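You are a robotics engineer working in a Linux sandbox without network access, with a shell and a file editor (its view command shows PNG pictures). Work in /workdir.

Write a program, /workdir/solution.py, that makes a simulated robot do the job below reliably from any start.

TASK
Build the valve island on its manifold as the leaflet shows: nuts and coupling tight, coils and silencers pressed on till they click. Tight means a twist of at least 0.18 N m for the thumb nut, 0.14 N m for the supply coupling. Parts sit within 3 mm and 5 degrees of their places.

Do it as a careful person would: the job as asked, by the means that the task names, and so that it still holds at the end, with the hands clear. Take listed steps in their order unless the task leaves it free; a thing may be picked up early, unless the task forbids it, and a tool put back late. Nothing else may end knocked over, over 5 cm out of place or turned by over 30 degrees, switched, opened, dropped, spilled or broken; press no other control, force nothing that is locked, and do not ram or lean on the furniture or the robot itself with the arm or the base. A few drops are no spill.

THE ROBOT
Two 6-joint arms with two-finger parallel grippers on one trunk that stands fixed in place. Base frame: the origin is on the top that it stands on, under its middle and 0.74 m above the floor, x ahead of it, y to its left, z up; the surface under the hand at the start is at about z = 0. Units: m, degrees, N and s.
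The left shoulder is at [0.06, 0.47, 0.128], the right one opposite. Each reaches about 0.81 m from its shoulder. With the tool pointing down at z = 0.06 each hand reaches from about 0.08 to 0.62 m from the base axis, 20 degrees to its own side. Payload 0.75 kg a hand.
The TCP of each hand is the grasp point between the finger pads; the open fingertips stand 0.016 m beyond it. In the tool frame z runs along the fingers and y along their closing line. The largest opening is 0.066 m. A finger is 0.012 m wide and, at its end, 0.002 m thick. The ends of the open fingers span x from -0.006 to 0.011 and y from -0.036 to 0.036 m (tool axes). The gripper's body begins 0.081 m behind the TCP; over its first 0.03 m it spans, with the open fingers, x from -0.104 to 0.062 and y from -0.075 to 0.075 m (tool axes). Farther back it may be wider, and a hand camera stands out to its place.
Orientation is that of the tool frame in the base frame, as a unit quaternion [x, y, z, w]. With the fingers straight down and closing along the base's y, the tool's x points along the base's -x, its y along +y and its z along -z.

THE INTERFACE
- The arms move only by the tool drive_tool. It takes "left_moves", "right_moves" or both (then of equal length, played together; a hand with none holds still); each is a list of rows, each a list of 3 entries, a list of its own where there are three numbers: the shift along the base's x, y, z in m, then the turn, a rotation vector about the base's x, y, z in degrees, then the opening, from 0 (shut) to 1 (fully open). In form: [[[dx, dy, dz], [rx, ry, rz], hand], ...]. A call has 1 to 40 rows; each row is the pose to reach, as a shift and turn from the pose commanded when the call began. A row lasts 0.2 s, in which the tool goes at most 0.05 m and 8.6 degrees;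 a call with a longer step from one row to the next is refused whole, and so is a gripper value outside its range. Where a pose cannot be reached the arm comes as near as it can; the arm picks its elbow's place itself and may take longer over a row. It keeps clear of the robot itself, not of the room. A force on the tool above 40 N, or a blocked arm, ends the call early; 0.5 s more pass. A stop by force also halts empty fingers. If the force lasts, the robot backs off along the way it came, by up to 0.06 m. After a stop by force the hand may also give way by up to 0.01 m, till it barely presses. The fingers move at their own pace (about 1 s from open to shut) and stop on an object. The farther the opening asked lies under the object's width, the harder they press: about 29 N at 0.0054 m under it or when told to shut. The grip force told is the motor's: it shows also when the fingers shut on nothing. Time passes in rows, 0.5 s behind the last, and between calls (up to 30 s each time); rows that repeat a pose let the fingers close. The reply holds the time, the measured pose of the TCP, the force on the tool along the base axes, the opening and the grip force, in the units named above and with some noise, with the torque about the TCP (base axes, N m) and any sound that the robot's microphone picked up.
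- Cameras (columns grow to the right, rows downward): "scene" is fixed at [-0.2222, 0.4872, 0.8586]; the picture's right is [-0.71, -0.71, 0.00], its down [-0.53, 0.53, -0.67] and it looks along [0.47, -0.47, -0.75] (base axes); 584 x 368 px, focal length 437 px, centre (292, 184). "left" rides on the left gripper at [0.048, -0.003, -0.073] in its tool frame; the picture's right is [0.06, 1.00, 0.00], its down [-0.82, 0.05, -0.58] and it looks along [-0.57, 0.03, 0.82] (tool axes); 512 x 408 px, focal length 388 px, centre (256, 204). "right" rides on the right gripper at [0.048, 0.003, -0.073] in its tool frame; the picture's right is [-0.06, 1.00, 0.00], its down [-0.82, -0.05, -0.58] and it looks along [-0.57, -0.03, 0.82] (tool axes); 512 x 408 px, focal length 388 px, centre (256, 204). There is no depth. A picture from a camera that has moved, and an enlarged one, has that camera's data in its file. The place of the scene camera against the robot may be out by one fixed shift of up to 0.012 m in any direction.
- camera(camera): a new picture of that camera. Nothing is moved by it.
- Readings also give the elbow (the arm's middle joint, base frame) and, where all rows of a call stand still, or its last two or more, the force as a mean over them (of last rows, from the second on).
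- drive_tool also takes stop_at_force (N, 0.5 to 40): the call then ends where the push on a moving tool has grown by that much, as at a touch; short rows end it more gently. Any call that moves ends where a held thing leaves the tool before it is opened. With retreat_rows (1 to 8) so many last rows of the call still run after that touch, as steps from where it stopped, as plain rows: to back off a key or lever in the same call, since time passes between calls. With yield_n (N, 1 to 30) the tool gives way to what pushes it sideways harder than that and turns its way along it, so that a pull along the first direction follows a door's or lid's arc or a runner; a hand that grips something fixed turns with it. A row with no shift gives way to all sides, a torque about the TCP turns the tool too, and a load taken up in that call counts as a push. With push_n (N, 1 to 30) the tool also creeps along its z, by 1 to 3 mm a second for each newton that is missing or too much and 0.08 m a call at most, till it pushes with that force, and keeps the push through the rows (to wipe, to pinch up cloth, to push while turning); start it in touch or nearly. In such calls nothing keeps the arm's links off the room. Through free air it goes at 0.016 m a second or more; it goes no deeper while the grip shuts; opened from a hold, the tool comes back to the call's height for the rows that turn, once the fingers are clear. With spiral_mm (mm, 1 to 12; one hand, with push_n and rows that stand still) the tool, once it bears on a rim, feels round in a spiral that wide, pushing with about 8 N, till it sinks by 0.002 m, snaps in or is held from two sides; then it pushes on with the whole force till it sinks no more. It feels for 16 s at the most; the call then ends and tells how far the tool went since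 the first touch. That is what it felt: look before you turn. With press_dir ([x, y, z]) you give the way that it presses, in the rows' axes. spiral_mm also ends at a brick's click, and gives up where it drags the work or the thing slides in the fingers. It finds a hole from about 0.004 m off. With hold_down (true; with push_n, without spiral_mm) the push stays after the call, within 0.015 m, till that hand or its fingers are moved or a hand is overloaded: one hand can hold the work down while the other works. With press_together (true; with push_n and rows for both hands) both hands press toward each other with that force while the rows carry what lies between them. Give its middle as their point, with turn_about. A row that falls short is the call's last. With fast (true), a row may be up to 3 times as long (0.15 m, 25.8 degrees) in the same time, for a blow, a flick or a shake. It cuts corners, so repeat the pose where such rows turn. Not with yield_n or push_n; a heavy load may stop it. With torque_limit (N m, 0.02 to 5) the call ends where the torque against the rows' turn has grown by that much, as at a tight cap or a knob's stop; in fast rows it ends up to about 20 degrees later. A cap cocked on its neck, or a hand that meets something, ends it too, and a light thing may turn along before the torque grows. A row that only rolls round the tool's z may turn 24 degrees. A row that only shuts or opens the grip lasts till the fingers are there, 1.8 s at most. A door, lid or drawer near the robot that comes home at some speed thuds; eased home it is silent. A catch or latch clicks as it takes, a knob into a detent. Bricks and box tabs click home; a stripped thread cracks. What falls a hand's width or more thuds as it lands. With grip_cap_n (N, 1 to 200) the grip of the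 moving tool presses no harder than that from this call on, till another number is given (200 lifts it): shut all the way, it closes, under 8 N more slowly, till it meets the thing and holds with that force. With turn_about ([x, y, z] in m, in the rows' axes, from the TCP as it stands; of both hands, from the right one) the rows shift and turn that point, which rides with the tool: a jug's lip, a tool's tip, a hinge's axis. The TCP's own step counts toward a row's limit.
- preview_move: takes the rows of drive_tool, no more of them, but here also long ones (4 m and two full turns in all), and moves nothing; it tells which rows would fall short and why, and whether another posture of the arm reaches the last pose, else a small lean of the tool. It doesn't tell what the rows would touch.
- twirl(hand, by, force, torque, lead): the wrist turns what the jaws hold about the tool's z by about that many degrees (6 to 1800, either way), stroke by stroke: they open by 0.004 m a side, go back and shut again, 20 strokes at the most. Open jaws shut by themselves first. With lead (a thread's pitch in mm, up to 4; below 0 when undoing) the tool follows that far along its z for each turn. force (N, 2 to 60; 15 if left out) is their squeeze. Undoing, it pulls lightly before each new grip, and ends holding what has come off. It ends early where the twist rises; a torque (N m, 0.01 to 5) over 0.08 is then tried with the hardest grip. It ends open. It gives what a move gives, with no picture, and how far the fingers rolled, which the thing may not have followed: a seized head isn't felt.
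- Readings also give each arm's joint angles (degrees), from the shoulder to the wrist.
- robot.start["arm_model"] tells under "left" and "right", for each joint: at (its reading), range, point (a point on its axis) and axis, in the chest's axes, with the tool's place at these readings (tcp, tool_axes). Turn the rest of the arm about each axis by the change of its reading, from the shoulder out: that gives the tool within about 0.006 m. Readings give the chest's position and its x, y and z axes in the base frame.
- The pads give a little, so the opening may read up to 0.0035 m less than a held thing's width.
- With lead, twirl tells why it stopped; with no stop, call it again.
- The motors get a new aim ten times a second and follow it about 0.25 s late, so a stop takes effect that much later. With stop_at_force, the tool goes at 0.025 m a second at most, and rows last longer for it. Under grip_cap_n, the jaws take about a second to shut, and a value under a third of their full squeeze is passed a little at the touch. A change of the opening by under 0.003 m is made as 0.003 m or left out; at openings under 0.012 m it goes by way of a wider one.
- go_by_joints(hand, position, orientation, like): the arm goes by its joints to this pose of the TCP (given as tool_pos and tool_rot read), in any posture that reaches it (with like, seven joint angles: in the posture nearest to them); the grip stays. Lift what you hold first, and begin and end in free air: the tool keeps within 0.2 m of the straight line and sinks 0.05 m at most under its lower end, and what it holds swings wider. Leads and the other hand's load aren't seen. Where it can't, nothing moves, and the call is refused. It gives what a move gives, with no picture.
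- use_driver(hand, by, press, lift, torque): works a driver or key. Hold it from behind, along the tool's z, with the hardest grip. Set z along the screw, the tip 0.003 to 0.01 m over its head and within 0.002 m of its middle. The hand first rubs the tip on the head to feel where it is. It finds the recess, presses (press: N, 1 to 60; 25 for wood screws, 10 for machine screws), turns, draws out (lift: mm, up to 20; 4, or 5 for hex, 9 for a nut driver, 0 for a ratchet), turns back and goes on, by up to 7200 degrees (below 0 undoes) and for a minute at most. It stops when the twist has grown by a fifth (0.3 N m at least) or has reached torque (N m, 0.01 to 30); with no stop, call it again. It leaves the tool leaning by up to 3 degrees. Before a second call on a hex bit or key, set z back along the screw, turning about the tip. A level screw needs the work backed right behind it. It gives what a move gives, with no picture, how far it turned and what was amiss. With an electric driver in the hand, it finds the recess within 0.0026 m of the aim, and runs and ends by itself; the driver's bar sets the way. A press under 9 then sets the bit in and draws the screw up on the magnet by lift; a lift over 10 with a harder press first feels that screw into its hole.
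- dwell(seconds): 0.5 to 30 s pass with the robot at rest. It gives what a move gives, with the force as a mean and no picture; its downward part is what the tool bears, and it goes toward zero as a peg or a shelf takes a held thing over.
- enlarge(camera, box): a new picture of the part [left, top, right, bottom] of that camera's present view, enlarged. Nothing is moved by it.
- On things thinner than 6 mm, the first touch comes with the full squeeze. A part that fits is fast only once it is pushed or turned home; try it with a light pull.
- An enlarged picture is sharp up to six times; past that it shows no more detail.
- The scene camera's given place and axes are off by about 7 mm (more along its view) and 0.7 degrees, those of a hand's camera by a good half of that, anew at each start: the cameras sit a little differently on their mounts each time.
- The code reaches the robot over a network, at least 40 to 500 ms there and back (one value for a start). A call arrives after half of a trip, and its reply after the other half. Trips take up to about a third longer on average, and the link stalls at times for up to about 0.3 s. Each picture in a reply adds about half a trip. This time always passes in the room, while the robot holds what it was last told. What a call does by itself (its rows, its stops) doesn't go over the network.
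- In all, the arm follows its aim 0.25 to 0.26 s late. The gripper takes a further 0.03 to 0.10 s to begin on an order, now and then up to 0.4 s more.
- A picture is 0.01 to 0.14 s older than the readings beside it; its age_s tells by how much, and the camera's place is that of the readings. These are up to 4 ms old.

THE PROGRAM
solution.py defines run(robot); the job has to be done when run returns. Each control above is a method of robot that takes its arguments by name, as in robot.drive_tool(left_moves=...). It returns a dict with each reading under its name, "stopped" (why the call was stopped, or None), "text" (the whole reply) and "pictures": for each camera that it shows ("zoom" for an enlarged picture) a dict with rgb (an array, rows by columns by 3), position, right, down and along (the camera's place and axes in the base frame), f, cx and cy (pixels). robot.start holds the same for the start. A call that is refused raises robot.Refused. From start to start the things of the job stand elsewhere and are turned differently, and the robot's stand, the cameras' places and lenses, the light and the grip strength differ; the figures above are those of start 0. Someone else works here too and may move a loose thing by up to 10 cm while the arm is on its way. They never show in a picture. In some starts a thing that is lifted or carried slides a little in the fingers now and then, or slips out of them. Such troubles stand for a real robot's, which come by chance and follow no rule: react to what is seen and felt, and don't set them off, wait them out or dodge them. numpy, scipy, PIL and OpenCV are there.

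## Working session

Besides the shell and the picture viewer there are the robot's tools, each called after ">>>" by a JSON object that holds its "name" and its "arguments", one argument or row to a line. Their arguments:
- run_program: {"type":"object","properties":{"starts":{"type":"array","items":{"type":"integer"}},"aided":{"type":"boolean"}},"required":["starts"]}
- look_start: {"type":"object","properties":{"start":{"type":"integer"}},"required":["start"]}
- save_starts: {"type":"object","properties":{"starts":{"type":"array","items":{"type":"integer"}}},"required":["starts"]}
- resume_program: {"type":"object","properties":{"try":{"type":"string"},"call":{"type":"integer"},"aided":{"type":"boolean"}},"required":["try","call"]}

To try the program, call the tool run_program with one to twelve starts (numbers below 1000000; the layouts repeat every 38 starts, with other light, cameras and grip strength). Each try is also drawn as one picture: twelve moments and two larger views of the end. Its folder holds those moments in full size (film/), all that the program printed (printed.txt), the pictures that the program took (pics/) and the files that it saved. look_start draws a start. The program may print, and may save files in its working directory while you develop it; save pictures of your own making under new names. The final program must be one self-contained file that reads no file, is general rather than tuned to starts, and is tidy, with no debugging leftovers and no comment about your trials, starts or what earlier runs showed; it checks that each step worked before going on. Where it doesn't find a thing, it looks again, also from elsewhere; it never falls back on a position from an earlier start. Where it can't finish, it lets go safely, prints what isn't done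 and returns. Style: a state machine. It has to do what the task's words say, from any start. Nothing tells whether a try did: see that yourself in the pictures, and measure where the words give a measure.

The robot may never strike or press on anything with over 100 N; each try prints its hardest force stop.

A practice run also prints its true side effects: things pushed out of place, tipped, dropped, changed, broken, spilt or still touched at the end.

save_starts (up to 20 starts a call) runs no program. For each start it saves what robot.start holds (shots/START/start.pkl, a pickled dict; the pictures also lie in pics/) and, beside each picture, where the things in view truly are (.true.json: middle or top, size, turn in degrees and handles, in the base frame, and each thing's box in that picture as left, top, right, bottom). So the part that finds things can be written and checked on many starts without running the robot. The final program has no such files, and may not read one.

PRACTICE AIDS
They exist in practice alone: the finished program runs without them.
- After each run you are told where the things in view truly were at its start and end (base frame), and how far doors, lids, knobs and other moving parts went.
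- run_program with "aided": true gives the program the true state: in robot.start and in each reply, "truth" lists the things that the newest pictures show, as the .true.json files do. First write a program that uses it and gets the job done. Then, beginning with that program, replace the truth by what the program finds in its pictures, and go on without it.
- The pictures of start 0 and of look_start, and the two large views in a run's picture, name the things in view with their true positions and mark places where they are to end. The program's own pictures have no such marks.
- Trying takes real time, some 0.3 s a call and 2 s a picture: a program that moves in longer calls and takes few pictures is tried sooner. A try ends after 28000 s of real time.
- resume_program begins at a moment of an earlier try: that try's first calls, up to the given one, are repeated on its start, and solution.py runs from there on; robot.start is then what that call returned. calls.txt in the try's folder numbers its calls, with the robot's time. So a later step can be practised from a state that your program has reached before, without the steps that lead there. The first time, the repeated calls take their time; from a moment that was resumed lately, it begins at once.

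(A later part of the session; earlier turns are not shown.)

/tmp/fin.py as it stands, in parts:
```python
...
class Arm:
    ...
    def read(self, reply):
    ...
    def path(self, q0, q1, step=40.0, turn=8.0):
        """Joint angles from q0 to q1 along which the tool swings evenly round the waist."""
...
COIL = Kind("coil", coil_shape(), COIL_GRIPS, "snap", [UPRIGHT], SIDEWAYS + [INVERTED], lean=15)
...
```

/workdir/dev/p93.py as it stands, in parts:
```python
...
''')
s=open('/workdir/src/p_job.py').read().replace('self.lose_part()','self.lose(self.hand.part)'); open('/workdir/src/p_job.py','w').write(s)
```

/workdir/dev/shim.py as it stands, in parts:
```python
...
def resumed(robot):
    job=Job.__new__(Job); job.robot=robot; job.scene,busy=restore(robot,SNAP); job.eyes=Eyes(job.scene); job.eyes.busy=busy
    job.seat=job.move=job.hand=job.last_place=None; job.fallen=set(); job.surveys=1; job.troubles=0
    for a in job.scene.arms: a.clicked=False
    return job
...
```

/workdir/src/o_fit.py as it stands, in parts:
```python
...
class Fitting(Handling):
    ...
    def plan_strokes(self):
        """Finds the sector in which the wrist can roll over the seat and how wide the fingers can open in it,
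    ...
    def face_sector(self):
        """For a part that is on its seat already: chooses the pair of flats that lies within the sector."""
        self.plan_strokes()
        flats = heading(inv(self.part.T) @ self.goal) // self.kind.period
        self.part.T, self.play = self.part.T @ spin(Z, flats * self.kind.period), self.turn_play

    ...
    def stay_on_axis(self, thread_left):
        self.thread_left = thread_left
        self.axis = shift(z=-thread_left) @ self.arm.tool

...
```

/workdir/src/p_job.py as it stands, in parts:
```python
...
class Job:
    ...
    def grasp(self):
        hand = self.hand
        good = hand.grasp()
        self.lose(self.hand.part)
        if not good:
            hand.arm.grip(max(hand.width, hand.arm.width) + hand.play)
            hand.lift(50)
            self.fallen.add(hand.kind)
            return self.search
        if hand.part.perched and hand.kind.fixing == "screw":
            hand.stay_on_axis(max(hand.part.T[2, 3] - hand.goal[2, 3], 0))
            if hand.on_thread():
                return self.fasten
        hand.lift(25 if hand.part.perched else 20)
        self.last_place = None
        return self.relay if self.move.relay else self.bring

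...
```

```bash
cd /workdir && sed -n 468,520p runs/041_start50/notes.txt | grep -vE "SNAP|island|held|STATE" | cut -c1-130; cat src/m_moves.py; grep -n "def can_reach" -A10 src/e_arm.py; grep -n "def strain" -A22 src/j_plan.py
```

```text
565 hover coil 99.39 0.85 TRUE coil d5 z14 yaw172 tilt0
566    close 0.71 [-0.24 0.27 0.05 -0.61 -0.53 0.43]
567 CANNOT REACH
568 MOVE coil on station 4 right 210 7.17 True [206.41 -504.50] [127.63 -28.75 0.00]
570 hover coil 94.97 0.73 TRUE coil d5 z14 yaw172 tilt0
571    close 0.59 [0.04 -0.97 0.13 -0.39 0.34 -0.09]
574 reached 0.44 None
575 between 0.62 [-0.63 -0.02 -0.16 -0.42 0.68 0.02] [-0.03 -0.71 0.26]
576 gripped 40.20 41 31.30 [0.34 -0.84 0.25 -0.31 -0.90 0.06]
583 released [1.99 0.34 0.34 -0.44 -0.32 -0.18]
585 MOVE coil on station 4 right 0 0.14 False [120.54 -30.41] [304.24 -126.96 78.00]
587 hover coil 68.65 0.76 TRUE coil d4 z14 yaw120 tilt0
588    close 0.75 [0.12 -0.53 1.21 0.02 -0.66 -0.36]
590 reached 1.16 None
591 between 0.75 [0.14 -0.07 -0.39 0.52 -0.68 -0.08] [0.94 0.84 -0.70]
592 gripped 23.00 24 30.80 [0.72 0.57 -0.68 -0.53 0.43 0.00]
595 error [0.02 -0.37 50.81 -0.43 -0.73 0.04]
598 error [-0.46 1.06 31.58 -0.51 0.17 -0.07]
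600 aligned (0 0) [-0.62 -0.14 31.81 -0.69 -0.16 -0.10] 2
601 dipped [-0.93 -0.76 23.42 -1.38 -0.94 -0.12]
601    TRUE [312.00 -127.00 116.00] -90.00 1
601    TRUE [313.00 -51.00 92.00] -90.00 0
602 sunk 14.00 [-1.02 -0.65 14.27 0.04 0.02 -0.05] None None
603 sunk -3 [-1.61 -0.06 0.83 0.33 0.31 -0.08] None None
604 pushed 6 [-1.48 -0.28 0.72 0.32 0.30 -0.07] (-0.10 1.30 12.50) None None
605 pushed 12 [-1.25 -0.78 -0.09 0.27 0.34 0.01] (3.30 5.60 18.90) None snap
607 released [-0.90 -0.54 -0.04 0.31 0.27 -0.01]
611 inspect coil on station 4 0.67 0.79 [0.34 0.08 -0.27 0.54 -0.59 -0.93] (0.79 0.77 0.38 0.38 0.39 0.27)
611    TRUE [313.00 -51.00 92.00] -90.00 0
611 MOVE silencer 1 right 217 10.23 True [174.21 -223.43] [132.27 11.14 10.18]


# ---------------------------------------------------------------------------------------------
# Choosing the next move: straight to the seat, or by way of the table, to change arm or grip.
# ---------------------------------------------------------------------------------------------

# How much wider than the part the fingers stand; less play in picking has its cost.
TABLE_PLAY, SEAT_PLAY, TURN_PLAYS = 14, 4, (16, 10, 6)
PICK_PLAYS, PICK_COSTS = (TABLE_PLAY, 8, 5), (0, 3, 6)
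RELAY_COST = 3.0


class Move:
    """Take `part` with this arm, grip and play to the pose `goal`, which is on the table if `relay`."""

    def __init__(self, cost, part, arm, grip, play, goal, relay):
        self.cost, self.part, self.goal, self.relay = cost, part, goal, relay
        self.arm, self.grip, self.play = arm, grip, play


def free_spots(arms, relief):
    """Roomy places on the table: some that both arms reach, and some for each arm alone."""
    room = cv2.distanceTransform((relief.height < 0).astype(np.uint8), cv2.DIST_L2, 3)
    cells = grid(10).reshape(-1, 2)
    room = room[tuple((cells - Relief.CORNER).astype(int).T)]
    reach = np.array([np.linalg.norm(cells - arm.chain.shoulder[:2], axis=1) for arm in arms])
    spots = []
    for count, merit in [(12, np.minimum(room, 60) - np.maximum(reach.max(0) - 540, 0) / 2)] + [
            (3, np.minimum(room, 130) - np.abs(own - 400) / 3 - np.abs(cells[:, 1]) / 8) for own in reach]:
        merit = np.where((room > 20) & (cells[:, 0] > 40), merit, -np.inf)
        for _ in range(count):
            best = np.argmax(merit)
            if np.isfinite(merit[best]):
                spots.append(cells[best])
                merit[np.linalg.norm(cells - cells[best], axis=1) < 30] = -np.inf
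    return spots


class Moves:
    """The costs, by arm and grip, of bringing a part to its seat."""

    def __init__(self, scene, seat, part):
        kind = part.kind
        self.arms, self.part, self.relief = scene.arms, part, scene.relief(but=part)
        self.goals = seat.poses(scene.manifold)
        self.at_seat = self.costs(self.goals, SEAT_PLAY, care=3)
        self.at_seat[..., (lean_of(kind.grips) > kind.lean + 1) | (kind.grip_costs > 1.5)] = np.inf
        if kind.fixing == "snap":    # the soft wrist gives way when a leaning hand presses
            self.at_seat += lean_of(kind.grips) / 7
        for arm, costs in zip(self.arms, self.at_seat):
            tools = shift(z=seat.entry) @ (self.goals[:, None] @ kind.grips)[np.isfinite(costs)]
            costs[np.isfinite(costs)] += 1.5 * ramp(outlook(arm, tools, scene.manifold), 0.5, 0.2)
        self.finish = self.at_seat.min(1)

    def costs(self, poses, play, **options):
        return np.array([grip_costs(arm, self.part.kind, poses, self.relief, play, **options) for arm in self.arms])

    def relays(self):
        """Poses on the table, and the cost of going on to the seat from setting the part down there."""
        part = self.part
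        rests, skew = part.kind.rests if part.fallen else part.kind.usual, 0.3
        if part.on_edge:
            rests, skew = TIPPED_BAR, 0.75
        elif part.vague:
            rests = [nearest_rest(part.kind, part.T)]
        stops = np.array([place_on_table(*spot, angle) @ rest for spot in free_spots(self.arms, self.relief)
                          for angle in range(0, 360, 15 if part.kind is BAR else 30) for rest in rests])
        outlines = apply(stops, part.kind.shape.probes)
        clear = ~self.relief.touches(outlines, 9)
        stops, tight = stops[clear], self.relief.touches(outlines[clear], 24)
        at_stop, onward = self.costs(stops, TABLE_PLAY, most_skew=skew) + 0.5 * tight[:, None], self.finish
        for _ in range(4):
            via = at_stop + np.minimum((at_stop + onward[:, None]).min((0, 2)), 100)[:, None] + RELAY_COST
            onward = np.minimum(self.finish, via.min(1))
        return stops, via

    def best(self):
        picks = np.array([self.costs(self.part.T[None], play)[:, 0] + cost
                          for play, cost in zip(PICK_PLAYS, PICK_COSTS)])
        for arm, grip in self.part.barred:
            picks[:, self.arms.index(arm), grip] = np.inf
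        pick = picks.min(0)
        ways = [] if self.part.vague else [(self.goals, self.at_seat, False)]
        if self.part.vague or (pick + self.finish).min() > RELAY_COST:
            ways.append((*self.relays(), True))
        moves = []
        for poses, costs, relay in ways:
            total = pick[:, None] + costs
            a, goal, grip = np.unravel_index(np.argmin(total), total.shape)
            play = PICK_PLAYS[picks[:, a, grip].argmin()]
            moves.append(Move(total.min(), self.part, self.arms[a], grip, play, poses[goal], relay))
        return min(moves, key=lambda move: move.cost)

    def place_to_put_down(self, arm, grip):
        stops, via = self.relays()
        costs = via[self.arms.index(arm), :, grip]
        if np.isinf(costs.min()):
            raise Trouble(f"no place to put the {self.part.kind.name} down")
        return stops[np.argmin(costs)]
150:    def can_reach(self, T):
151-        """Whether the robot lets the tool go straight to a pose near by; it keeps clear of itself."""
152-        base, aim = self.chain.forward(np.array([self.q + self.lag + self.sag(self.q), self.joints_for(T)]))
153-        reply = self.robot.preview_move(**{self.name + "_moves": [row_for(aim, base, self.opening)]})
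154-        return "robot's body" not in reply["text"]
155-
156-    def step(self, change, **options):
157-        """Moves single joints a little; the others stay stuck where they are."""
158-        return self.follow(np.array([self.q, self.q + change]), **options)
159-
160-    def nudge(self, point, goal, facing):
40:def strain(arm, tools):
41-    """How hard these poses of the tool are on the arm: 0 if easy, infinite if out of its reach."""
42-    q = arm.joints_for(tools)
43-    room = np.minimum(q - arm.chain.range[:, 0], arm.chain.range[:, 1] - q).min(-1)
44-    spare = arm.chain.spare_reach(tools)
45-    cost = 2 * ramp(spare, 70, SPARE_REACH) ** 2 + ramp(room, 22, 5)
46-    return np.where((room > 5) & (spare > SPARE_REACH), cost, np.inf)
47-
48-
49-def forearm_points(arm, tools):
50-    elbow, wrist = arm.chain.links(arm.chain.inverse(tools))[:2]
51-    return elbow[..., None, :] + (wrist - elbow)[..., None, :] * np.linspace(0, 1, 12)[:, None]
52-
53-
54-def crowding(arm, tools, opening, relief, margins=(1, 3, 5)):
55-    """How near the hand comes to things at these poses: 0 if clear, infinite if it touches."""
56-    tips, wrist = apply(tools, fingers(round(opening)).probes), apply(tools, WRIST.probes)
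57-    lowest = wrist[..., 2].min(-1)
58-    touches = (relief.touches(tips, margins[0]) | relief.touches(wrist, 7) | (tips[..., 2].min(-1) < 1) | (lowest < 9)
59-               | relief.touches(forearm_points(arm, tools), 45))
60-    tight = (sum(0.7 * relief.touches(tips, margin) for margin in margins[1:])
61-             + 1.0 * relief.touches(wrist, 16) + ramp(lowest, 20, 9))
62-    return np.where(touches, np.inf, tight)
```

```bash
cd /workdir && python3 - <<'E'
import sys; sys.path.insert(0,'dev')
def sub(p,a,b):
    s=open(p).read(); assert s.count(a)==1,(p,a); open(p,'w').write(s.replace(a,b))
sub('src/o_fit.py','''        """For a part that is on its seat already: chooses the pair of flats that lies within the sector."""
        self.plan_strokes()
''','''        """For a part that is on its seat already: chooses the pair of flats that lies within the sector."""
        self.thread_left = max(self.part.T[2, 3] - self.goal[2, 3], 0)    # as inspected, which tells heights best
        self.plan_strokes()
''')
sub('src/p_job.py','hand.stay_on_axis(max(hand.part.T[2, 3] - hand.goal[2, 3], 0))','hand.stay_on_axis(hand.thread_left)')
E
grep -n "perched" src/*.py | cut -c1-170; grep -n "def inspect" -A22 src/l_look.py
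```

```text
src/i_parts.py:181:        return self.kind is BAR and self.fallen and not self.perched
src/i_parts.py:184:    def perched(self):
src/n_hand.py:53:        if part.perched:
src/n_hand.py:92:        blockers = [own_fingers(view)] if part.perched else self.scene.blockers(view)
src/p_job.py:67:        self.move = min(moves, key=lambda move: move.cost - 100 * move.part.perched, default=None)
src/p_job.py:99:        if hand.part.perched and hand.kind.fixing == "screw":
src/p_job.py:120:        if hand.part.perched and hand.kind.fixing == "screw":
src/p_job.py:124:        hand.lift(25 if hand.part.perched else 20)
200:    def inspect(self, arm, seat, views):
201-        """Looks at a seat from a new side: the fit of its part on or just over it."""
202-        scene, shape = self.scene, seat.kind.shape
203-        goal = scene.manifold @ seat.local
204-        distance = 250 if seat.kind is BAR else 190
205-        view = self.look_at(arm, apply(goal, shape.middle), distance, slants=(48, 38, 28), seen_from=views)
206-        views.append(view)
207-        island, blockers = scene.island(but=seat), [own_fingers(view)]
208-        prior = as_seen(view, scene.manifold, 3, 1)
209-        found = fit(island, scene.manifold, [view], prior, blockers + [(shape, goal, 3)], (5, 3, 1.5, 0.7))
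210-        view.camera = scene.manifold @ inv(found.T) @ view.camera
211-        turns = {COUPLING: [spin(Z, angle) for angle in range(0, 60, 15)],
212-                 BAR: [spin(Y, angle) for angle in range(-6, 7, 2)]}.get(seat.kind, [UPRIGHT])
213-        starts = [goal @ shift(z=z) @ turn for z in np.arange(0, seat.entry + 3, 3) for turn in turns]
214-        prior = belief([0.7, 0.7, 3, 2, 2, 10 if seat.kind.round else 2])
215-        fits = [fit(shape, T, [view], prior, blockers + [(island, scene.manifold, -0.3)], (2, 1, 0.6)) for T in starts]
216-        best = max(fits, key=lambda f: f.quality)
217-        note('inspect', seat.name, found.quality, best.quality, twist_of(inv(goal) @ best.T), [f.quality for f in fits[:6]])
218-        keep('check', kind=seat.kind.name, T=best.T, camera=view.camera)
219-        return best
```

```bash
cd /workdir && sed -n 178,190p src/i_parts.py; ls runs/041_start53/ | grep -E "snap_(407|358)"; cat > dev/e23.py <<'E'
EXPERIMENT=1
def run(robot):
    job=resumed(robot)
    state=job.choose
    class Stop(Exception): pass
    old=job.scene.next_seat
    def nxt():
        s=old()
        return None if s is None or s.kind is COIL else s
    job.scene.next_seat=nxt
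    job.run(state)
E
./build.sh dev/e23.py runs/041_start53/snap_407.pkl
```

```text
    @property
    def on_edge(self):
        return self.kind is BAR and self.fallen and not self.perched

    @property
    def perched(self):
        return apply(self.T, self.kind.shape.corners)[:, 2].min() > 8

    def lies_like(self, other):
        axes = [2] if self.kind.round else [2, 1] if self.kind.period == 360 else []
        return self.kind is other.kind and all(angle_between(self.T[:3, k], other.T[:3, k]) < 25 for k in axes)

snap_358.pkl
snap_407.pkl
```

>>> {"name": "resume_program", "arguments": {
  "try": "041_start53",
  "call": 407,
  "aided": true
}}

```text
start 53: the program ran to its end; ended at 1578 s after 211 calls; force stops 0; side effects: none; picture: runs/042_start53/film.png
truly, at the start (base frame, m): silver air valve middle [0.176, -0.025, 0.03], turned -66.0 degrees; red air valve middle [0.193, 0.13, 0.03], turned 63.0 degrees; silver air valve middle [0.333, 0.185, 0.03], turned 16.0 degrees; blanking block middle [0.091, 0.166, 0.015], turned 171.0 degrees; clamp bar middle [0.268, 0.369, 0.005], turned 3.0 degrees; thumb nut middle [0.514, 0.285, 0.008], turned 20.0 degrees; thumb nut middle [0.163, 0.202, 0.008], turned -95.0 degrees; solenoid coil middle [0.402, -0.066, 0.014], turned 37.0 degrees; solenoid coil middle [0.305, -0.287, 0.014], turned 162.0 degrees; solenoid coil middle [0.402, -0.212, 0.014], turned -178.0 degrees; exhaust silencer middle [0.4, 0.079, 0.009], turned -36.0 degrees; exhaust silencer middle [0.299, -0.383, 0.009], turned 6.0 degrees; supply coupling middle [0.471, -0.359, 0.012], turned 108.0 degrees; leaflet middle [0.573, -0.017, 0.133], turned -101.0 degrees
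truly, at the end (base frame, m): silver air valve middle [0.295, -0.013, 0.074], turned -90.0 degrees; red air valve middle [0.295, -0.051, 0.074], turned -90.0 degrees; silver air valve middle [0.295, -0.127, 0.074], turned -90.0 degrees; blanking block middle [0.295, -0.089, 0.059], turned -90.0 degrees; clamp bar middle [0.278, -0.071, 0.071], turned -90.0 degrees; thumb nut middle [0.277, 0.028, 0.084], turned 22.0 degrees; thumb nut middle [0.277, -0.168, 0.083], turned 65.0 degrees; solenoid coil middle [0.402, -0.066, 0.014], turned 37.0 degrees; solenoid coil middle [0.305, -0.287, 0.014], turned 162.0 degrees; solenoid coil middle [0.402, -0.212, 0.014], turned -178.0 degrees; exhaust silencer middle [0.4, 0.079, 0.009], turned -36.0 degrees; exhaust silencer middle [0.299, -0.383, 0.009], turned 6.0 degrees; supply coupling middle [0.471, -0.359, 0.012], turned 108.0 degrees
Not done: coil on station 1, coil on station 2, coil on station 4, silencer 1, silencer 2, supply coupling
```

```bash
cd /workdir; grep -E "MOVE|inspect |stroke|tighten|pulled|TROUBLE|MISSED" runs/042_start53/notes.txt | cut -c1-130
```

```text
407 MOVE thumb nut 1 left 6 0.06 False [277.81 28.49] [277.71 28.94 76.00]
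417 pulled 0.23 [1.80 -0.60 0.69 -2.21 -0.77 -5.97]
419 stroke 160.13 [-2.07 -1.19 -0.45 -0.04 -3.38] 1.60 0.08x 25.00 None None
426 stroke 299.49 [0.34 -0.42 -0.22 1.04 -3.04] 0.56 -0.03x 24.60 None None
433 stroke 45.81 [0.05 -0.13 -1.35 -2.70 1.19] 0.40 0.03x 24.60 None None
440 inspect thumb nut 1 0.65 0.84 [-0.13 0.13 0.71 0.95 0.45 5.89] (0.84 0.84 0.84 0.12 0.21)
440 MOVE thumb nut 2 left 8 3.00 True [159.52 201.19] [122.00 -32.00 0.00]
458 MOVE thumb nut 2 right 9 0.00 False [121.59 -29.54] [279.29 -167.05 76.00]
483 stroke 172.58 [0.75 -0.35 6.41 1.31 1.81] 6.80 0.03x 24.10 None None
484 pulled 1.63 [1.37 -0.27 8.04 1.82 1.73 -172.50]
492 stroke 299.07 [2.59 0.72 7.12 1.97 1.50] 5.76 0.02x 24.40 None None
499 stroke 300.70 [1.36 0.04 5.28 1.34 1.40] 4.72 0.05x 24.10 None None
506 stroke 299.58 [2.16 0.31 4.76 1.55 1.43] 3.68 0.07x 24.40 None None
513 stroke 300.29 [1.73 0.15 2.44 2.07 1.38] 2.64 0.05x 24.10 None None
520 stroke 299.60 [2.86 0.95 2.58 1.81 1.70] 1.60 0.07x 24.40 None None
527 stroke 299.03 [3.11 1.46 0.08 1.98 1.77] 0.56 0.03x 24.40 None None
534 stroke 200.01 [0.02 0.05 -0.10 1.16 1.26] 0 -0.19x 24.10 STOP None
544 tighten (0.19x 0.21x 0.27x 0.28x 0.32x 0.29x 0.31x 0.18x 0.27x) 23.90 None
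551 stroke 13.05 [1.09 -0.69 3.52 -0.13 -0.53] 0 -0.14x 24.40 STOP None
561 tighten (0.26x 0.33x 0.28x 0.07x 0.15x 0.22x 0.30x -0.05x 0.06x) 21.80 None
569 stroke 25.22 [0.64 -0.48 0.77 -0.50 -0.48] 0 -0.13x 24.40 STOP None
572 tighten (0.33x 0.33x) 24.60 None
579 inspect thumb nut 2 0.73 0.84 [0.46 -0.19 -0.84 -2.11 1.03 -2.98] (0.84 0.84 0.25 0.23 0.27)
579 MOVE thumb nut 1 left 4 0.00 False [277.71 28.94] [277.71 28.94 76.00]
590 pulled 1.61 [0.52 -0.41 0.81 -0.58 0.98 -3.37]
592 stroke 132.06 [-1.95 -0.19 -0.18 -3.18 0.81] 0 -0.05x 24.40 STOP None
599 tighten (0.18x 0.20x 0.17x 0.20x 0.23x 0.23x) 24.40 None
607 stroke 38.20 [-0.65 0.19 -3.04 1.22 0.85] 0 -0.15x 24.40 STOP None
610 tighten (0.32x 0.33x) 24.40 None
617 inspect thumb nut 1 0.65 0.84 [-0.27 0.06 0.20 0.75 -0.07 1.16] (0.84 0.84 0.13 0.14 0.22)
```

```bash
cd /workdir && python3 final.py && cp solution.py dev/final_v1.py && rm -rf dev/src_ctx11 && cp -r src dev/src_ctx11 && sed -n 1,40p solution.py && grep -nE "note\(|keep\(|snapshot|truth|traceback|pickle|open\(|true_part|start ?[0-9]|trial|earlier run|TODO|debug" solution.py; grep -nE "print\(" solution.py; grep -nE "#" solution.py | grep -v -- "-----" | sed 's/^\([0-9]*\):.*# /\1 /' | cut -c1-125
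```

```text
2496 lines; longest 120 ; over 120: 0
"""Builds the valve island on its manifold.

The hand cameras survey the table, and the arms are calibrated on the manifold. Then, seat by seat,
a part is found, picked up (and set down again where it needs another grip or the other arm), lined
up by sight, made fast and inspected. The state machine is the class Job, at the end of this file.
"""

from functools import lru_cache

import cv2
import numpy as np
from scipy.ndimage import maximum_filter, median_filter
from scipy.optimize import least_squares
from scipy.spatial.transform import Rotation

# ---------------------------------------------------------------------------------------------
# Poses: 4 x 4 matrices. All lengths are in mm, all angles in degrees.
# ---------------------------------------------------------------------------------------------

X, Y, Z = np.eye(3)
RAD = np.pi / 180


def pose(place=(0, 0, 0), turn=(0, 0, 0)):
    """A pose from a place and a rotation vector (or a rotation matrix)."""
    T = np.eye(4)
    turn = np.asarray(turn, float)
    T[:3, :3] = turn if turn.ndim == 2 else cv2.Rodrigues(turn * RAD)[0]
    T[:3, 3] = place
    return T


def shift(x=0.0, y=0.0, z=0.0):
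    return pose((x, y, z))


def spin(axis, angle):
    return pose(turn=np.asarray(axis) * angle)


2307:                print(f"While in '{state.__name__}': {trouble}")
2318:        print("Not done: " + ", ".join(undone) if undone else "The valve island is built.")
2349:            print(f"No way to take the {self.seat.kind.name} as it seems to lie")
17 Poses: 4 x 4 matrices. All lengths are in mm, all angles in degrees.
94 Shapes: points along the edges of a thing, and convex hulls that hide what is behind them.
97 A surface's look: weights of R, G and B that are higher on it than beside it; and whether
98 that sign can be trusted (mirroring metal may be lighter or darker than what is around it).
256 Pictures, and fitting a shape's pose to the edges in them.
327 How many independent pieces of edge each point stands for.
432 The arm's chain: waist, shoulder, elbow, forearm roll, wrist pitch, wrist roll.
455 the wrist stays bent down, clear of its straight posture
512 Moving an arm. Its joints stick within a band round their command, so each move leads them by
513 that slack and then takes the lead back, which leaves them at rest where they are wanted.
518 N m for a degree of each joint
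519 Each joint's slack and its sag under the arm's weight: at a middling stretch, and for each mm more.
558 what the last close look added to the calibration
572 against a clockwise roll
721 The things. The manifold's x runs from its supply end along the stations, its y to the rear.
722 A part's frame lies in its underside and is parallel to the manifold's when it is fitted.
733 how far the fingertips stand beyond the TCP
861 The work area ends this far to either side of the manifold; nothing is sought or put down beyond.
869 The robot does not let a hand come nearer to an arm's stand than this.
874 The kinds of parts: how each can lie and how it can be gripped.
917 The bar is held with its shorter end away from the camera, where the camera sees that end's hole.
922 when it stands on its edge
927 What is screwed on is held on the wrist's axis.
945 it lies a little lower than its corners tell
946 past its balance
951 Calibration: the joints' offsets, the cameras' mounts and the manifold's place, from sightings
952 of the fingers and of the manifold, which stands level on the table.
1036 The table from above: where the manifold and the leaflet stand, and where else something lies.
1143 Recognising the loose parts by their colours and their edges.
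1308 (arm, grip) with which it could not be taken
1358 Planning: what an arm can reach without touching anything, and by which way.
1506 The first leg leads straight up and away, and the last one straight down.
1514 What is known of the table: the seats on the manifold in the leaflet's order, and the parts.
1524 another seat that must be filled before this one's part is tightened
1538 one tight nut alone would lever the bar's other end up
1599 Looking round: the survey of the table, and close looks.
1602 The camera's distance from the shoulder, its bearing toward the middle, the tool's angle from upright.
1812 Choosing the next move: straight to the seat, or by way of the table, to change arm or grip.
1815 How much wider than the part the fingers stand; less play in picking has its cost.
1856 the soft wrist gives way when a leaning hand presses
1911 Handling a part: picking it up, carrying it and setting it down.
1922 how far the camera may be from where it is thought to be
2077 Fitting a part: sliding it onto its seat, and pressing or screwing it home.
2080 Aims beside the measured one, along the tool's x and y, for a part that does not go on.
2083 N m; it shows in the twist that is read
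2173 these leave a first stroke that catches the thread
2179 as inspected, which tells heights best
2207 what it slid in the fingers
2209 the fingertips must pass over the bar, though the arm sags as it rolls
2286 The job, as a state machine: each state is a method that returns the next state.
2289 for each seat, counting relays and searches
2299 the kinds of which a part was dropped
2306 ValueError: a fit or a path failed
2445 while the arm moves round it
```

>>> {"name": "run_program", "arguments": {
  "starts": [101,203,305,407,509,611,713,815,917,1019],
  "aided": false
}}

```text
start 101: the program ran to its end; ended at 2659 s after 1037 calls; force stops 0; side effects: none; picture: runs/043_start101/film.png
truly, at the start (base frame, m): silver air valve middle [0.148, -0.172, 0.03], turned -105.0 degrees; red air valve middle [0.075, 0.269, 0.03], turned -78.0 degrees; silver air valve middle [0.273, 0.175, 0.03], turned -51.0 degrees; blanking block middle [0.448, 0.031, 0.015], turned 112.0 degrees; clamp bar middle [0.382, 0.201, 0.005], turned -120.0 degrees; thumb nut middle [0.461, -0.097, 0.008], turned 77.0 degrees; solenoid coil middle [0.376, -0.366, 0.014], turned -90.0 degrees; solenoid coil middle [0.244, -0.448, 0.014], turned -127.0 degrees; solenoid coil middle [0.537, -0.444, 0.014], turned 110.0 degrees; exhaust silencer middle [0.333, -0.424, 0.009], turned 40.0 degrees; exhaust silencer middle [0.436, -0.263, 0.009], turned 91.0 degrees; supply coupling middle [0.373, -0.252, 0.012], turned 152.0 degrees; leaflet middle [0.601, -0.165, 0.133], turned -92.0 degrees
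truly, at the end (base frame, m): silver air valve middle [0.295, -0.113, 0.074], turned -90.0 degrees; red air valve middle [0.295, -0.151, 0.074], turned -90.0 degrees; silver air valve middle [0.295, -0.227, 0.074], turned -90.0 degrees; blanking block middle [0.295, -0.189, 0.059], turned -90.0 degrees; clamp bar middle [0.278, -0.169, 0.071], turned 90.0 degrees; thumb nut middle [0.277, -0.072, 0.084], turned 124.0 degrees; thumb nut middle [0.277, -0.268, 0.083], turned 19.0 degrees; solenoid coil middle [0.312, -0.113, 0.092], turned -89.0 degrees; solenoid coil middle [0.313, -0.227, 0.092], turned -91.0 degrees; solenoid coil middle [0.313, -0.151, 0.092], turned -89.0 degrees; exhaust silencer middle [0.32, -0.268, 0.064], turned -22.0 degrees; supply coupling middle [0.299, -0.03, 0.063], turned 48.0 degrees
While in 'grasp': the part slipped out of the right hand
While in 'bring': the part slipped out of the right hand
While in 'bring': the part slipped out of the right hand
The valve island is built.

start 203: the program ran to its end; ended at 2235 s after 930 calls; force stops 0; side effects: none; picture: runs/043_start203/film.png
truly, at the start (base frame, m): silver air valve middle [0.278, 0.213, 0.03], turned 94.0 degrees; red air valve middle [0.287, 0.313, 0.03], turned 37.0 degrees; silver air valve middle [0.077, 0.137, 0.03], turned -76.0 degrees; blanking block middle [0.201, 0.168, 0.015], turned 27.0 degrees; clamp bar middle [0.443, 0.361, 0.005], turned -76.0 degrees; thumb nut middle [0.085, 0.198, 0.008], turned -114.0 degrees; thumb nut middle [0.45, 0.128, 0.008], turned 19.0 degrees; solenoid coil middle [0.405, 0.011, 0.014], turned -154.0 degrees; solenoid coil middle [0.106, -0.077, 0.014], turned -62.0 degrees; solenoid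 coil middle [0.4, -0.363, 0.014], turned -155.0 degrees; exhaust silencer middle [0.132, -0.152, 0.009], turned 42.0 degrees; exhaust silencer middle [0.173, -0.25, 0.009], turned 10.0 degrees; supply coupling middle [0.342, -0.247, 0.012], turned 42.0 degrees; leaflet middle [0.613, 0.087, 0.133], turned -88.0 degrees
truly, at the end (base frame, m): silver air valve middle [0.295, -0.077, 0.074], turned -90.0 degrees; red air valve middle [0.295, -0.001, 0.074], turned -90.0 degrees; silver air valve middle [0.295, 0.037, 0.074], turned -89.0 degrees; blanking block middle [0.295, -0.039, 0.059], turned -90.0 degrees; clamp bar middle [0.278, -0.019, 0.071], turned 90.0 degrees; thumb nut middle [0.277, 0.078, 0.084], turned -112.0 degrees; solenoid coil middle [0.312, -0.077, 0.092], turned -91.0 degrees; solenoid coil middle [0.313, 0.037, 0.092], turned -91.0 degrees; solenoid coil middle [0.313, -0.001, 0.092], turned -90.0 degrees; exhaust silencer middle [0.32, 0.078, 0.064], turned 136.0 degrees; supply coupling middle [0.299, 0.12, 0.063], turned -79.0 degrees
While in 'bring': the part slipped out of the left hand
While in 'bring': the part slipped out of the right hand
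The valve island is built.

start 305: the program ran to its end; ended at 1945 s after 874 calls; force stops 0; side effects: none; picture: runs/043_start305/film.png
truly, at the start (base frame, m): silver air valve middle [0.413, -0.025, 0.03], turned 49.0 degrees; red air valve middle [0.223, 0.456, 0.03], turned 78.0 degrees; silver air valve middle [0.175, 0.172, 0.03], turned -3.0 degrees; blanking block middle [0.441, 0.326, 0.015], turned -126.0 degrees; clamp bar middle [0.282, 0.339, 0.005], turned 166.0 degrees; thumb nut middle [0.444, -0.126, 0.008], turned 53.0 degrees; thumb nut middle [0.366, 0.185, 0.008], turned 94.0 degrees; solenoid coil middle [0.349, -0.386, 0.014], turned 99.0 degrees; solenoid coil middle [0.157, -0.043, 0.014], turned 6.0 degrees; solenoid coil middle [0.402, -0.238, 0.014], turned 47.0 degrees; exhaust silencer middle [0.261, -0.342, 0.009], turned -153.0 degrees; exhaust silencer middle [0.435, -0.322, 0.009], turned -47.0 degrees; supply coupling middle [0.363, -0.325, 0.012], turned -90.0 degrees; leaflet middle [0.601, 0.031, 0.133], turned -95.0 degrees
truly, at the end (base frame, m): silver air valve middle [0.295, -0.127, 0.074], turned -90.0 degrees; red air valve middle [0.295, -0.051, 0.074], turned -91.0 degrees; silver air valve middle [0.295, -0.013, 0.074], turned -90.0 degrees; blanking block middle [0.295, -0.089, 0.059], turned -90.0 degrees; clamp bar middle [0.277, -0.071, 0.071], turned 90.0 degrees; thumb nut middle [0.277, -0.168, 0.083], turned -16.0 degrees; thumb nut middle [0.277, 0.028, 0.084], turned 98.0 degrees; solenoid coil middle [0.312, -0.051, 0.092], turned -91.0 degrees; solenoid coil middle [0.312, -0.127, 0.092], turned -90.0 degrees; solenoid coil middle [0.312, -0.013, 0.092],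 turned -90.0 degrees; exhaust silencer middle [0.32, 0.028, 0.064], turned 149.0 degrees; supply coupling middle [0.299, 0.07, 0.063], turned -91.0 degrees
The valve island is built.

start 407: the program ran to its end; ended at 2074 s after 858 calls; force stops 0; side effects: none; picture: runs/043_start407/film.png
truly, at the start (base frame, m): silver air valve middle [0.442, 0.245, 0.03], turned 17.0 degrees; red air valve middle [0.393, 0.154, 0.03], turned 109.0 degrees; silver air valve middle [0.421, 0.067, 0.03], turned -118.0 degrees; blanking block middle [0.325, 0.451, 0.015], turned -99.0 degrees; clamp bar middle [0.209, 0.301, 0.005], turned 159.0 degrees; thumb nut middle [0.206, 0.425, 0.008], turned -34.0 degrees; thumb nut middle [0.149, 0.071, 0.008], turned -44.0 degrees; solenoid coil middle [0.344, -0.182, 0.014], turned -70.0 degrees; solenoid coil middle [0.151, -0.049, 0.014], turned -8.0 degrees; solenoid coil middle [0.254, -0.391, 0.014], turned -92.0 degrees; exhaust silencer middle [0.414, -0.079, 0.009], turned -50.0 degrees; exhaust silencer middle [0.371, -0.366, 0.009], turned -64.0 degrees; supply coupling middle [0.205, -0.061, 0.012], turned 3.0 degrees; leaflet middle [0.59, -0.039, 0.133], turned -85.0 degrees
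truly, at the end (base frame, m): silver air valve middle [0.295, 0.087, 0.074], turned -90.0 degrees; red air valve middle [0.295, 0.049, 0.074], turned -90.0 degrees; silver air valve middle [0.295, -0.027, 0.074], turned -89.0 degrees; blanking block middle [0.295, 0.011, 0.059], turned -91.0 degrees; clamp bar middle [0.278, 0.031, 0.071], turned -90.0 degrees; thumb nut middle [0.277, -0.068, 0.083], turned -143.0 degrees; thumb nut middle [0.277, 0.128, 0.084], turned -17.0 degrees; solenoid coil middle [0.312, 0.049, 0.092], turned -90.0 degrees; solenoid coil middle [0.313, 0.087, 0.092], turned -90.0 degrees; solenoid coil middle [0.313, -0.027, 0.092], turned -90.0 degrees; exhaust silencer middle [0.32, -0.068, 0.064], turned 80.0 degrees; exhaust silencer middle [0.32, 0.128, 0.064], turned -140.0 degrees; supply coupling middle [0.299, 0.17, 0.063], turned 42.0 degrees
The valve island is built.

start 509: the program ran to its end; ended at 2067 s after 923 calls; force stops 0; side effects: none; picture: runs/043_start509/film.png
truly, at the start (base frame, m): silver air valve middle [0.176, -0.025, 0.03], turned -66.0 degrees; red air valve middle [0.193, 0.13, 0.03], turned 63.0 degrees; silver air valve middle [0.333, 0.185, 0.03], turned 16.0 degrees; blanking block middle [0.091, 0.166, 0.015], turned 171.0 degrees; clamp bar middle [0.268, 0.369, 0.005], turned 3.0 degrees; thumb nut middle [0.514, 0.285, 0.008], turned 20.0 degrees; thumb nut middle [0.163, 0.202, 0.008], turned -95.0 degrees; solenoid coil middle [0.402, -0.066, 0.014], turned 37.0 degrees; solenoid coil middle [0.305, -0.287, 0.014], turned 162.0 degrees; solenoid coil middle [0.402, -0.212, 0.014], turned -178.0 degrees; exhaust silencer middle [0.4, 0.079, 0.009], turned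 -36.0 degrees; exhaust silencer middle [0.299, -0.383, 0.009], turned 6.0 degrees; supply coupling middle [0.471, -0.359, 0.012], turned 108.0 degrees; leaflet middle [0.573, -0.017, 0.133], turned -101.0 degrees
truly, at the end (base frame, m): silver air valve middle [0.295, -0.013, 0.074], turned -90.0 degrees; red air valve middle [0.295, -0.051, 0.074], turned -90.0 degrees; silver air valve middle [0.295, -0.127, 0.074], turned -90.0 degrees; blanking block middle [0.295, -0.089, 0.059], turned -90.0 degrees; clamp bar middle [0.278, -0.071, 0.071], turned -90.0 degrees; thumb nut middle [0.277, 0.028, 0.084], turned 57.0 degrees; thumb nut middle [0.277, -0.168, 0.083], turned 130.0 degrees; solenoid coil middle [0.312, -0.051, 0.092], turned -90.0 degrees; solenoid coil middle [0.312, -0.013, 0.092], turned -89.0 degrees; solenoid coil middle [0.312, -0.127, 0.092], turned -90.0 degrees; exhaust silencer middle [0.32, -0.168, 0.064], turned -12.0 degrees; exhaust silencer middle [0.32, 0.028, 0.064], turned -134.0 degrees; supply coupling middle [0.299, 0.07, 0.063], turned 153.0 degrees
The valve island is built.

start 611: the program ran to its end; ended at 2015 s after 845 calls; force stops 0; side effects: none; picture: runs/043_start611/film.png
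truly, at the start (base frame, m): silver air valve middle [0.376, 0.054, 0.03], turned -141.0 degrees; red air valve middle [0.135, 0.065, 0.03], turned -128.0 degrees; silver air valve middle [0.112, -0.224, 0.03], turned -153.0 degrees; blanking block middle [0.292, 0.146, 0.015], turned -41.0 degrees; clamp bar middle [0.166, 0.288, 0.005], turned 4.0 degrees; thumb nut middle [0.38, -0.052, 0.008], turned -11.0 degrees; thumb nut middle [0.258, 0.393, 0.008], turned -85.0 degrees; solenoid coil middle [0.421, -0.506, 0.014], turned 80.0 degrees; solenoid coil middle [0.25, -0.33, 0.014], turned -81.0 degrees; solenoid coil middle [0.469, -0.356, 0.014], turned 137.0 degrees; exhaust silencer middle [0.389, -0.356, 0.009], turned 91.0 degrees; exhaust silencer middle [0.354, -0.125, 0.009], turned -81.0 degrees; leaflet middle [0.535, 0.003, 0.133], turned -88.0 degrees
truly, at the end (base frame, m): red air valve middle [0.245, -0.101, 0.074], turned -90.0 degrees; silver air valve middle [0.245, -0.063, 0.074], turned -89.0 degrees; clamp bar middle [0.227, -0.121, 0.071], turned -90.0 degrees; thumb nut middle [0.227, -0.022, 0.084], turned -151.0 degrees; solenoid coil middle [0.262, -0.063, 0.092], turned -91.0 degrees; solenoid coil middle [0.262, -0.101, 0.092], turned -90.0 degrees; exhaust silencer middle [0.27, -0.022, 0.064], turned -16.0 degrees; exhaust silencer middle [0.27, -0.218, 0.064], turned 101.0 degrees; supply coupling middle [0.249, 0.02, 0.063], turned -90.0 degrees
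While in 'grasp': the part slipped out of the right hand
The valve island is built.

start 713: the program ran to its end; ended at 2170 s after 890 calls; force stops 0; side effects: none; picture: runs/043_start713/film.png
truly, at the start (base frame, m): silver air valve middle [0.405, -0.034, 0.03], turned 139.0 degrees; red air valve middle [0.214, 0.449, 0.03], turned -42.0 degrees; silver air valve middle [0.395, 0.205, 0.03], turned -154.0 degrees; blanking block middle [0.157, 0.308, 0.015], turned 32.0 degrees; clamp bar middle [0.464, 0.422, 0.005], turned -21.0 degrees; thumb nut middle [0.351, 0.284, 0.008], turned 179.0 degrees; thumb nut middle [0.172, -0.024, 0.008], turned -132.0 degrees; solenoid coil middle [0.273, -0.262, 0.014], turned -67.0 degrees; solenoid coil middle [0.408, -0.161, 0.014], turned -109.0 degrees; solenoid coil middle [0.365, -0.28, 0.014], turned 38.0 degrees; exhaust silencer middle [0.408, -0.425, 0.009], turned -94.0 degrees; supply coupling middle [0.157, -0.083, 0.012], turned 30.0 degrees; leaflet middle [0.6, 0.063, 0.133], turned -89.0 degrees
truly, at the end (base frame, m): silver air valve middle [0.295, -0.077, 0.074], turned -90.0 degrees; red air valve middle [0.295, -0.001, 0.074], turned -90.0 degrees; silver air valve middle [0.295, 0.037, 0.074], turned -90.0 degrees; blanking block middle [0.295, -0.039, 0.059], turned -90.0 degrees; clamp bar middle [0.278, -0.02, 0.071], turned -90.0 degrees; thumb nut middle [0.277, -0.118, 0.083], turned -157.0 degrees; thumb nut middle [0.277, 0.078, 0.084], turned -78.0 degrees; solenoid coil middle [0.313, 0.037, 0.092], turned -91.0 degrees; solenoid coil middle [0.312, -0.077, 0.092], turned -90.0 degrees; solenoid coil middle [0.313, -0.001, 0.092], turned -90.0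 degrees; exhaust silencer middle [0.32, 0.078, 0.064], turned 161.0 degrees; supply coupling middle [0.299, 0.12, 0.063], turned 90.0 degrees
The valve island is built.

start 815: the program ran to its end; ended at 2081 s after 800 calls; force stops 1, the hardest at 40 N; side effects: none; picture: runs/043_start815/film.png
truly, at the start (base frame, m): silver air valve middle [0.202, 0.198, 0.03], turned -17.0 degrees; red air valve middle [0.131, 0.648, 0.03], turned -25.0 degrees; silver air valve middle [0.231, 0.529, 0.03], turned 52.0 degrees; blanking block middle [0.501, 0.408, 0.015], turned 110.0 degrees; clamp bar middle [0.334, 0.513, 0.005], turned -94.0 degrees; thumb nut middle [0.396, 0.497, 0.008], turned 2.0 degrees; thumb nut middle [0.183, 0.328, 0.008], turned 102.0 degrees; solenoid coil middle [0.328, -0.088, 0.014], turned -23.0 degrees; solenoid coil middle [0.448, 0.107, 0.014], turned 160.0 degrees; exhaust silencer middle [0.193, 0.105, 0.009], turned 20.0 degrees; exhaust silencer middle [0.494, -0.253, 0.009], turned -110.0 degrees; supply coupling middle [0.394, -0.223, 0.012], turned -169.0 degrees
truly, at the end (base frame, m): silver air valve middle [0.295, 0.187, 0.074], turned -89.0 degrees; red air valve middle [0.295, 0.149, 0.074], turned -90.0 degrees; silver air valve middle [0.295, 0.073, 0.074], turned -90.0 degrees; blanking block middle [0.295, 0.111, 0.059], turned -90.0 degrees; clamp bar middle [0.278, 0.131, 0.071], turned 90.0 degrees; thumb nut middle [0.277, 0.228, 0.084], turned 32.0 degrees; thumb nut middle [0.277, 0.032, 0.083], turned 50.0 degrees; solenoid coil middle [0.312, 0.073, 0.092], turned -90.0 degrees; solenoid coil middle [0.312, 0.149, 0.092], turned -90.0 degrees; solenoid coil middle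 [0.312, 0.187, 0.092], turned -90.0 degrees; exhaust silencer middle [0.32, 0.032, 0.064], turned -15.0 degrees; exhaust silencer middle [0.32, 0.228, 0.064], turned 143.0 degrees; supply coupling middle [0.299, 0.27, 0.063], turned 104.0 degrees
The valve island is built.

start 917: the program ran to its end; ended at 1970 s after 923 calls; force stops 0; side effects: none; picture: runs/043_start917/film.png
truly, at the start (base frame, m): silver air valve middle [0.182, 0.159, 0.03], turned -51.0 degrees; red air valve middle [0.417, 0.223, 0.03], turned -176.0 degrees; silver air valve middle [0.161, 0.265, 0.03], turned -83.0 degrees; blanking block middle [0.2, 0.466, 0.015], turned 180.0 degrees; clamp bar middle [0.328, 0.37, 0.005], turned -37.0 degrees; thumb nut middle [0.456, 0.365, 0.008], turned -70.0 degrees; thumb nut middle [0.261, 0.258, 0.008], turned -14.0 degrees; solenoid coil middle [0.405, 0.06, 0.014], turned -180.0 degrees; solenoid coil middle [0.174, -0.16, 0.014], turned -19.0 degrees; solenoid coil middle [0.294, -0.2, 0.014], turned -6.0 degrees; exhaust silencer middle [0.149, -0.332, 0.009], turned -28.0 degrees; exhaust silencer middle [0.122, -0.168, 0.009], turned 87.0 degrees; supply coupling middle [0.403, -0.034, 0.012], turned 141.0 degrees; leaflet middle [0.571, -0.024, 0.133], turned -94.0 degrees
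truly, at the end (base frame, m): silver air valve middle [0.295, 0.087, 0.074], turned -90.0 degrees; red air valve middle [0.295, 0.049, 0.074], turned -90.0 degrees; silver air valve middle [0.295, -0.027, 0.074], turned -90.0 degrees; blanking block middle [0.295, 0.011, 0.059], turned -90.0 degrees; clamp bar middle [0.278, 0.029, 0.071], turned -90.0 degrees; thumb nut middle [0.277, 0.128, 0.084], turned -73.0 degrees; thumb nut middle [0.277, -0.068, 0.083], turned 170.0 degrees; solenoid coil middle [0.312, 0.087, 0.092], turned -90.0 degrees; solenoid coil middle [0.313, 0.049, 0.092], turned -90.0 degrees; solenoid coil middle [0.312, -0.027, 0.092], turned -90.0 degrees; exhaust silencer middle [0.32, -0.068, 0.064], turned -133.0 degrees; exhaust silencer middle [0.32, 0.128, 0.064], turned -161.0 degrees; supply coupling middle [0.299, 0.17, 0.063], turned 44.0 degrees
The valve island is built.

start 1019: the program ran to its end; ended at 1925 s after 827 calls; force stops 0; side effects: none; picture: runs/043_start1019/film.png
truly, at the start (base frame, m): silver air valve middle [0.402, 0.082, 0.03], turned -94.0 degrees; red air valve middle [0.344, 0.311, 0.03], turned -167.0 degrees; silver air valve middle [0.135, 0.168, 0.03], turned 73.0 degrees; blanking block middle [0.106, 0.262, 0.015], turned 27.0 degrees; clamp bar middle [0.223, 0.367, 0.005], turned -127.0 degrees; thumb nut middle [0.371, 0.016, 0.008], turned -25.0 degrees; thumb nut middle [0.186, 0.24, 0.008], turned 97.0 degrees; solenoid coil middle [0.463, -0.347, 0.014], turned -164.0 degrees; solenoid coil middle [0.304, -0.495, 0.014], turned 58.0 degrees; solenoid coil middle [0.345, -0.239, 0.014], turned 140.0 degrees; exhaust silencer middle [0.415, -0.235, 0.009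], turned -2.0 degrees; exhaust silencer middle [0.206, -0.334, 0.009], turned 136.0 degrees; supply coupling middle [0.277, -0.269, 0.012], turned -170.0 degrees; leaflet middle [0.57, -0.042, 0.133], turned -84.0 degrees
truly, at the end (base frame, m): silver air valve middle [0.245, -0.077, 0.074], turned -90.0 degrees; red air valve middle [0.245, -0.001, 0.074], turned -90.0 degrees; silver air valve middle [0.245, 0.037, 0.074], turned -90.0 degrees; blanking block middle [0.245, -0.039, 0.059], turned -90.0 degrees; clamp bar middle [0.228, -0.021, 0.071], turned 90.0 degrees; thumb nut middle [0.227, -0.118, 0.083], turned -74.0 degrees; thumb nut middle [0.227, 0.078, 0.084], turned 21.0 degrees; solenoid coil middle [0.263, -0.001, 0.092], turned -90.0 degrees; solenoid coil middle [0.263, -0.077, 0.092], turned -90.0 degrees; solenoid coil middle [0.263, 0.037, 0.092], turned -90.0 degrees; exhaust silencer middle [0.27, -0.118, 0.064], turned -17.0 degrees; exhaust silencer middle [0.27, 0.078, 0.064], turned 82.0 degrees; supply coupling middle [0.249, 0.12, 0.063], turned 48.0 degrees
While in 'bring': the part slipped out of the left hand
While in 'bring': the part slipped out of the left hand
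The valve island is built.
```

```bash
cd /workdir && cmp solution.py dev/final_v1.py && ls runs/043_start611 && ls runs/043_start611/film && ls runs/043_start611/pics | tail -12 && tail -5 runs/043_start611/calls.txt | cut -c1-400; grep -ciE "snap|click" runs/043_start*/calls.txt; cat runs/043_start611/printed.txt
```

```text
calls.txt
film
film.png
pics
printed.txt
solution.py
00_0s.png
01_41s.png
02_115s.png
03_215s.png
04_306s.png
05_444s.png
06_693s.png
07_964s.png
08_1194s.png
09_1401s.png
10_1742s.png
11_2015s.png
768_zoom.json
768_zoom.png
771_left.json
771_left.png
775_left.json
775_left.png
777_left.json
777_left.png
778_zoom.json
778_zoom.png
903_left.json
903_left.png
841 1999.5 s drive_tool
842 2001.2 s drive_tool
843 2007.0 s drive_tool
844 2007.2 s camera
845 2015.2 s drive_tool
runs/043_start101/calls.txt:0
runs/043_start1019/calls.txt:0
runs/043_start203/calls.txt:0
runs/043_start305/calls.txt:0
runs/043_start407/calls.txt:0
runs/043_start509/calls.txt:0
runs/043_start611/calls.txt:0
runs/043_start713/calls.txt:0
runs/043_start815/calls.txt:0
runs/043_start917/calls.txt:0
While in 'grasp': the part slipped out of the right hand
The valve island is built.
```

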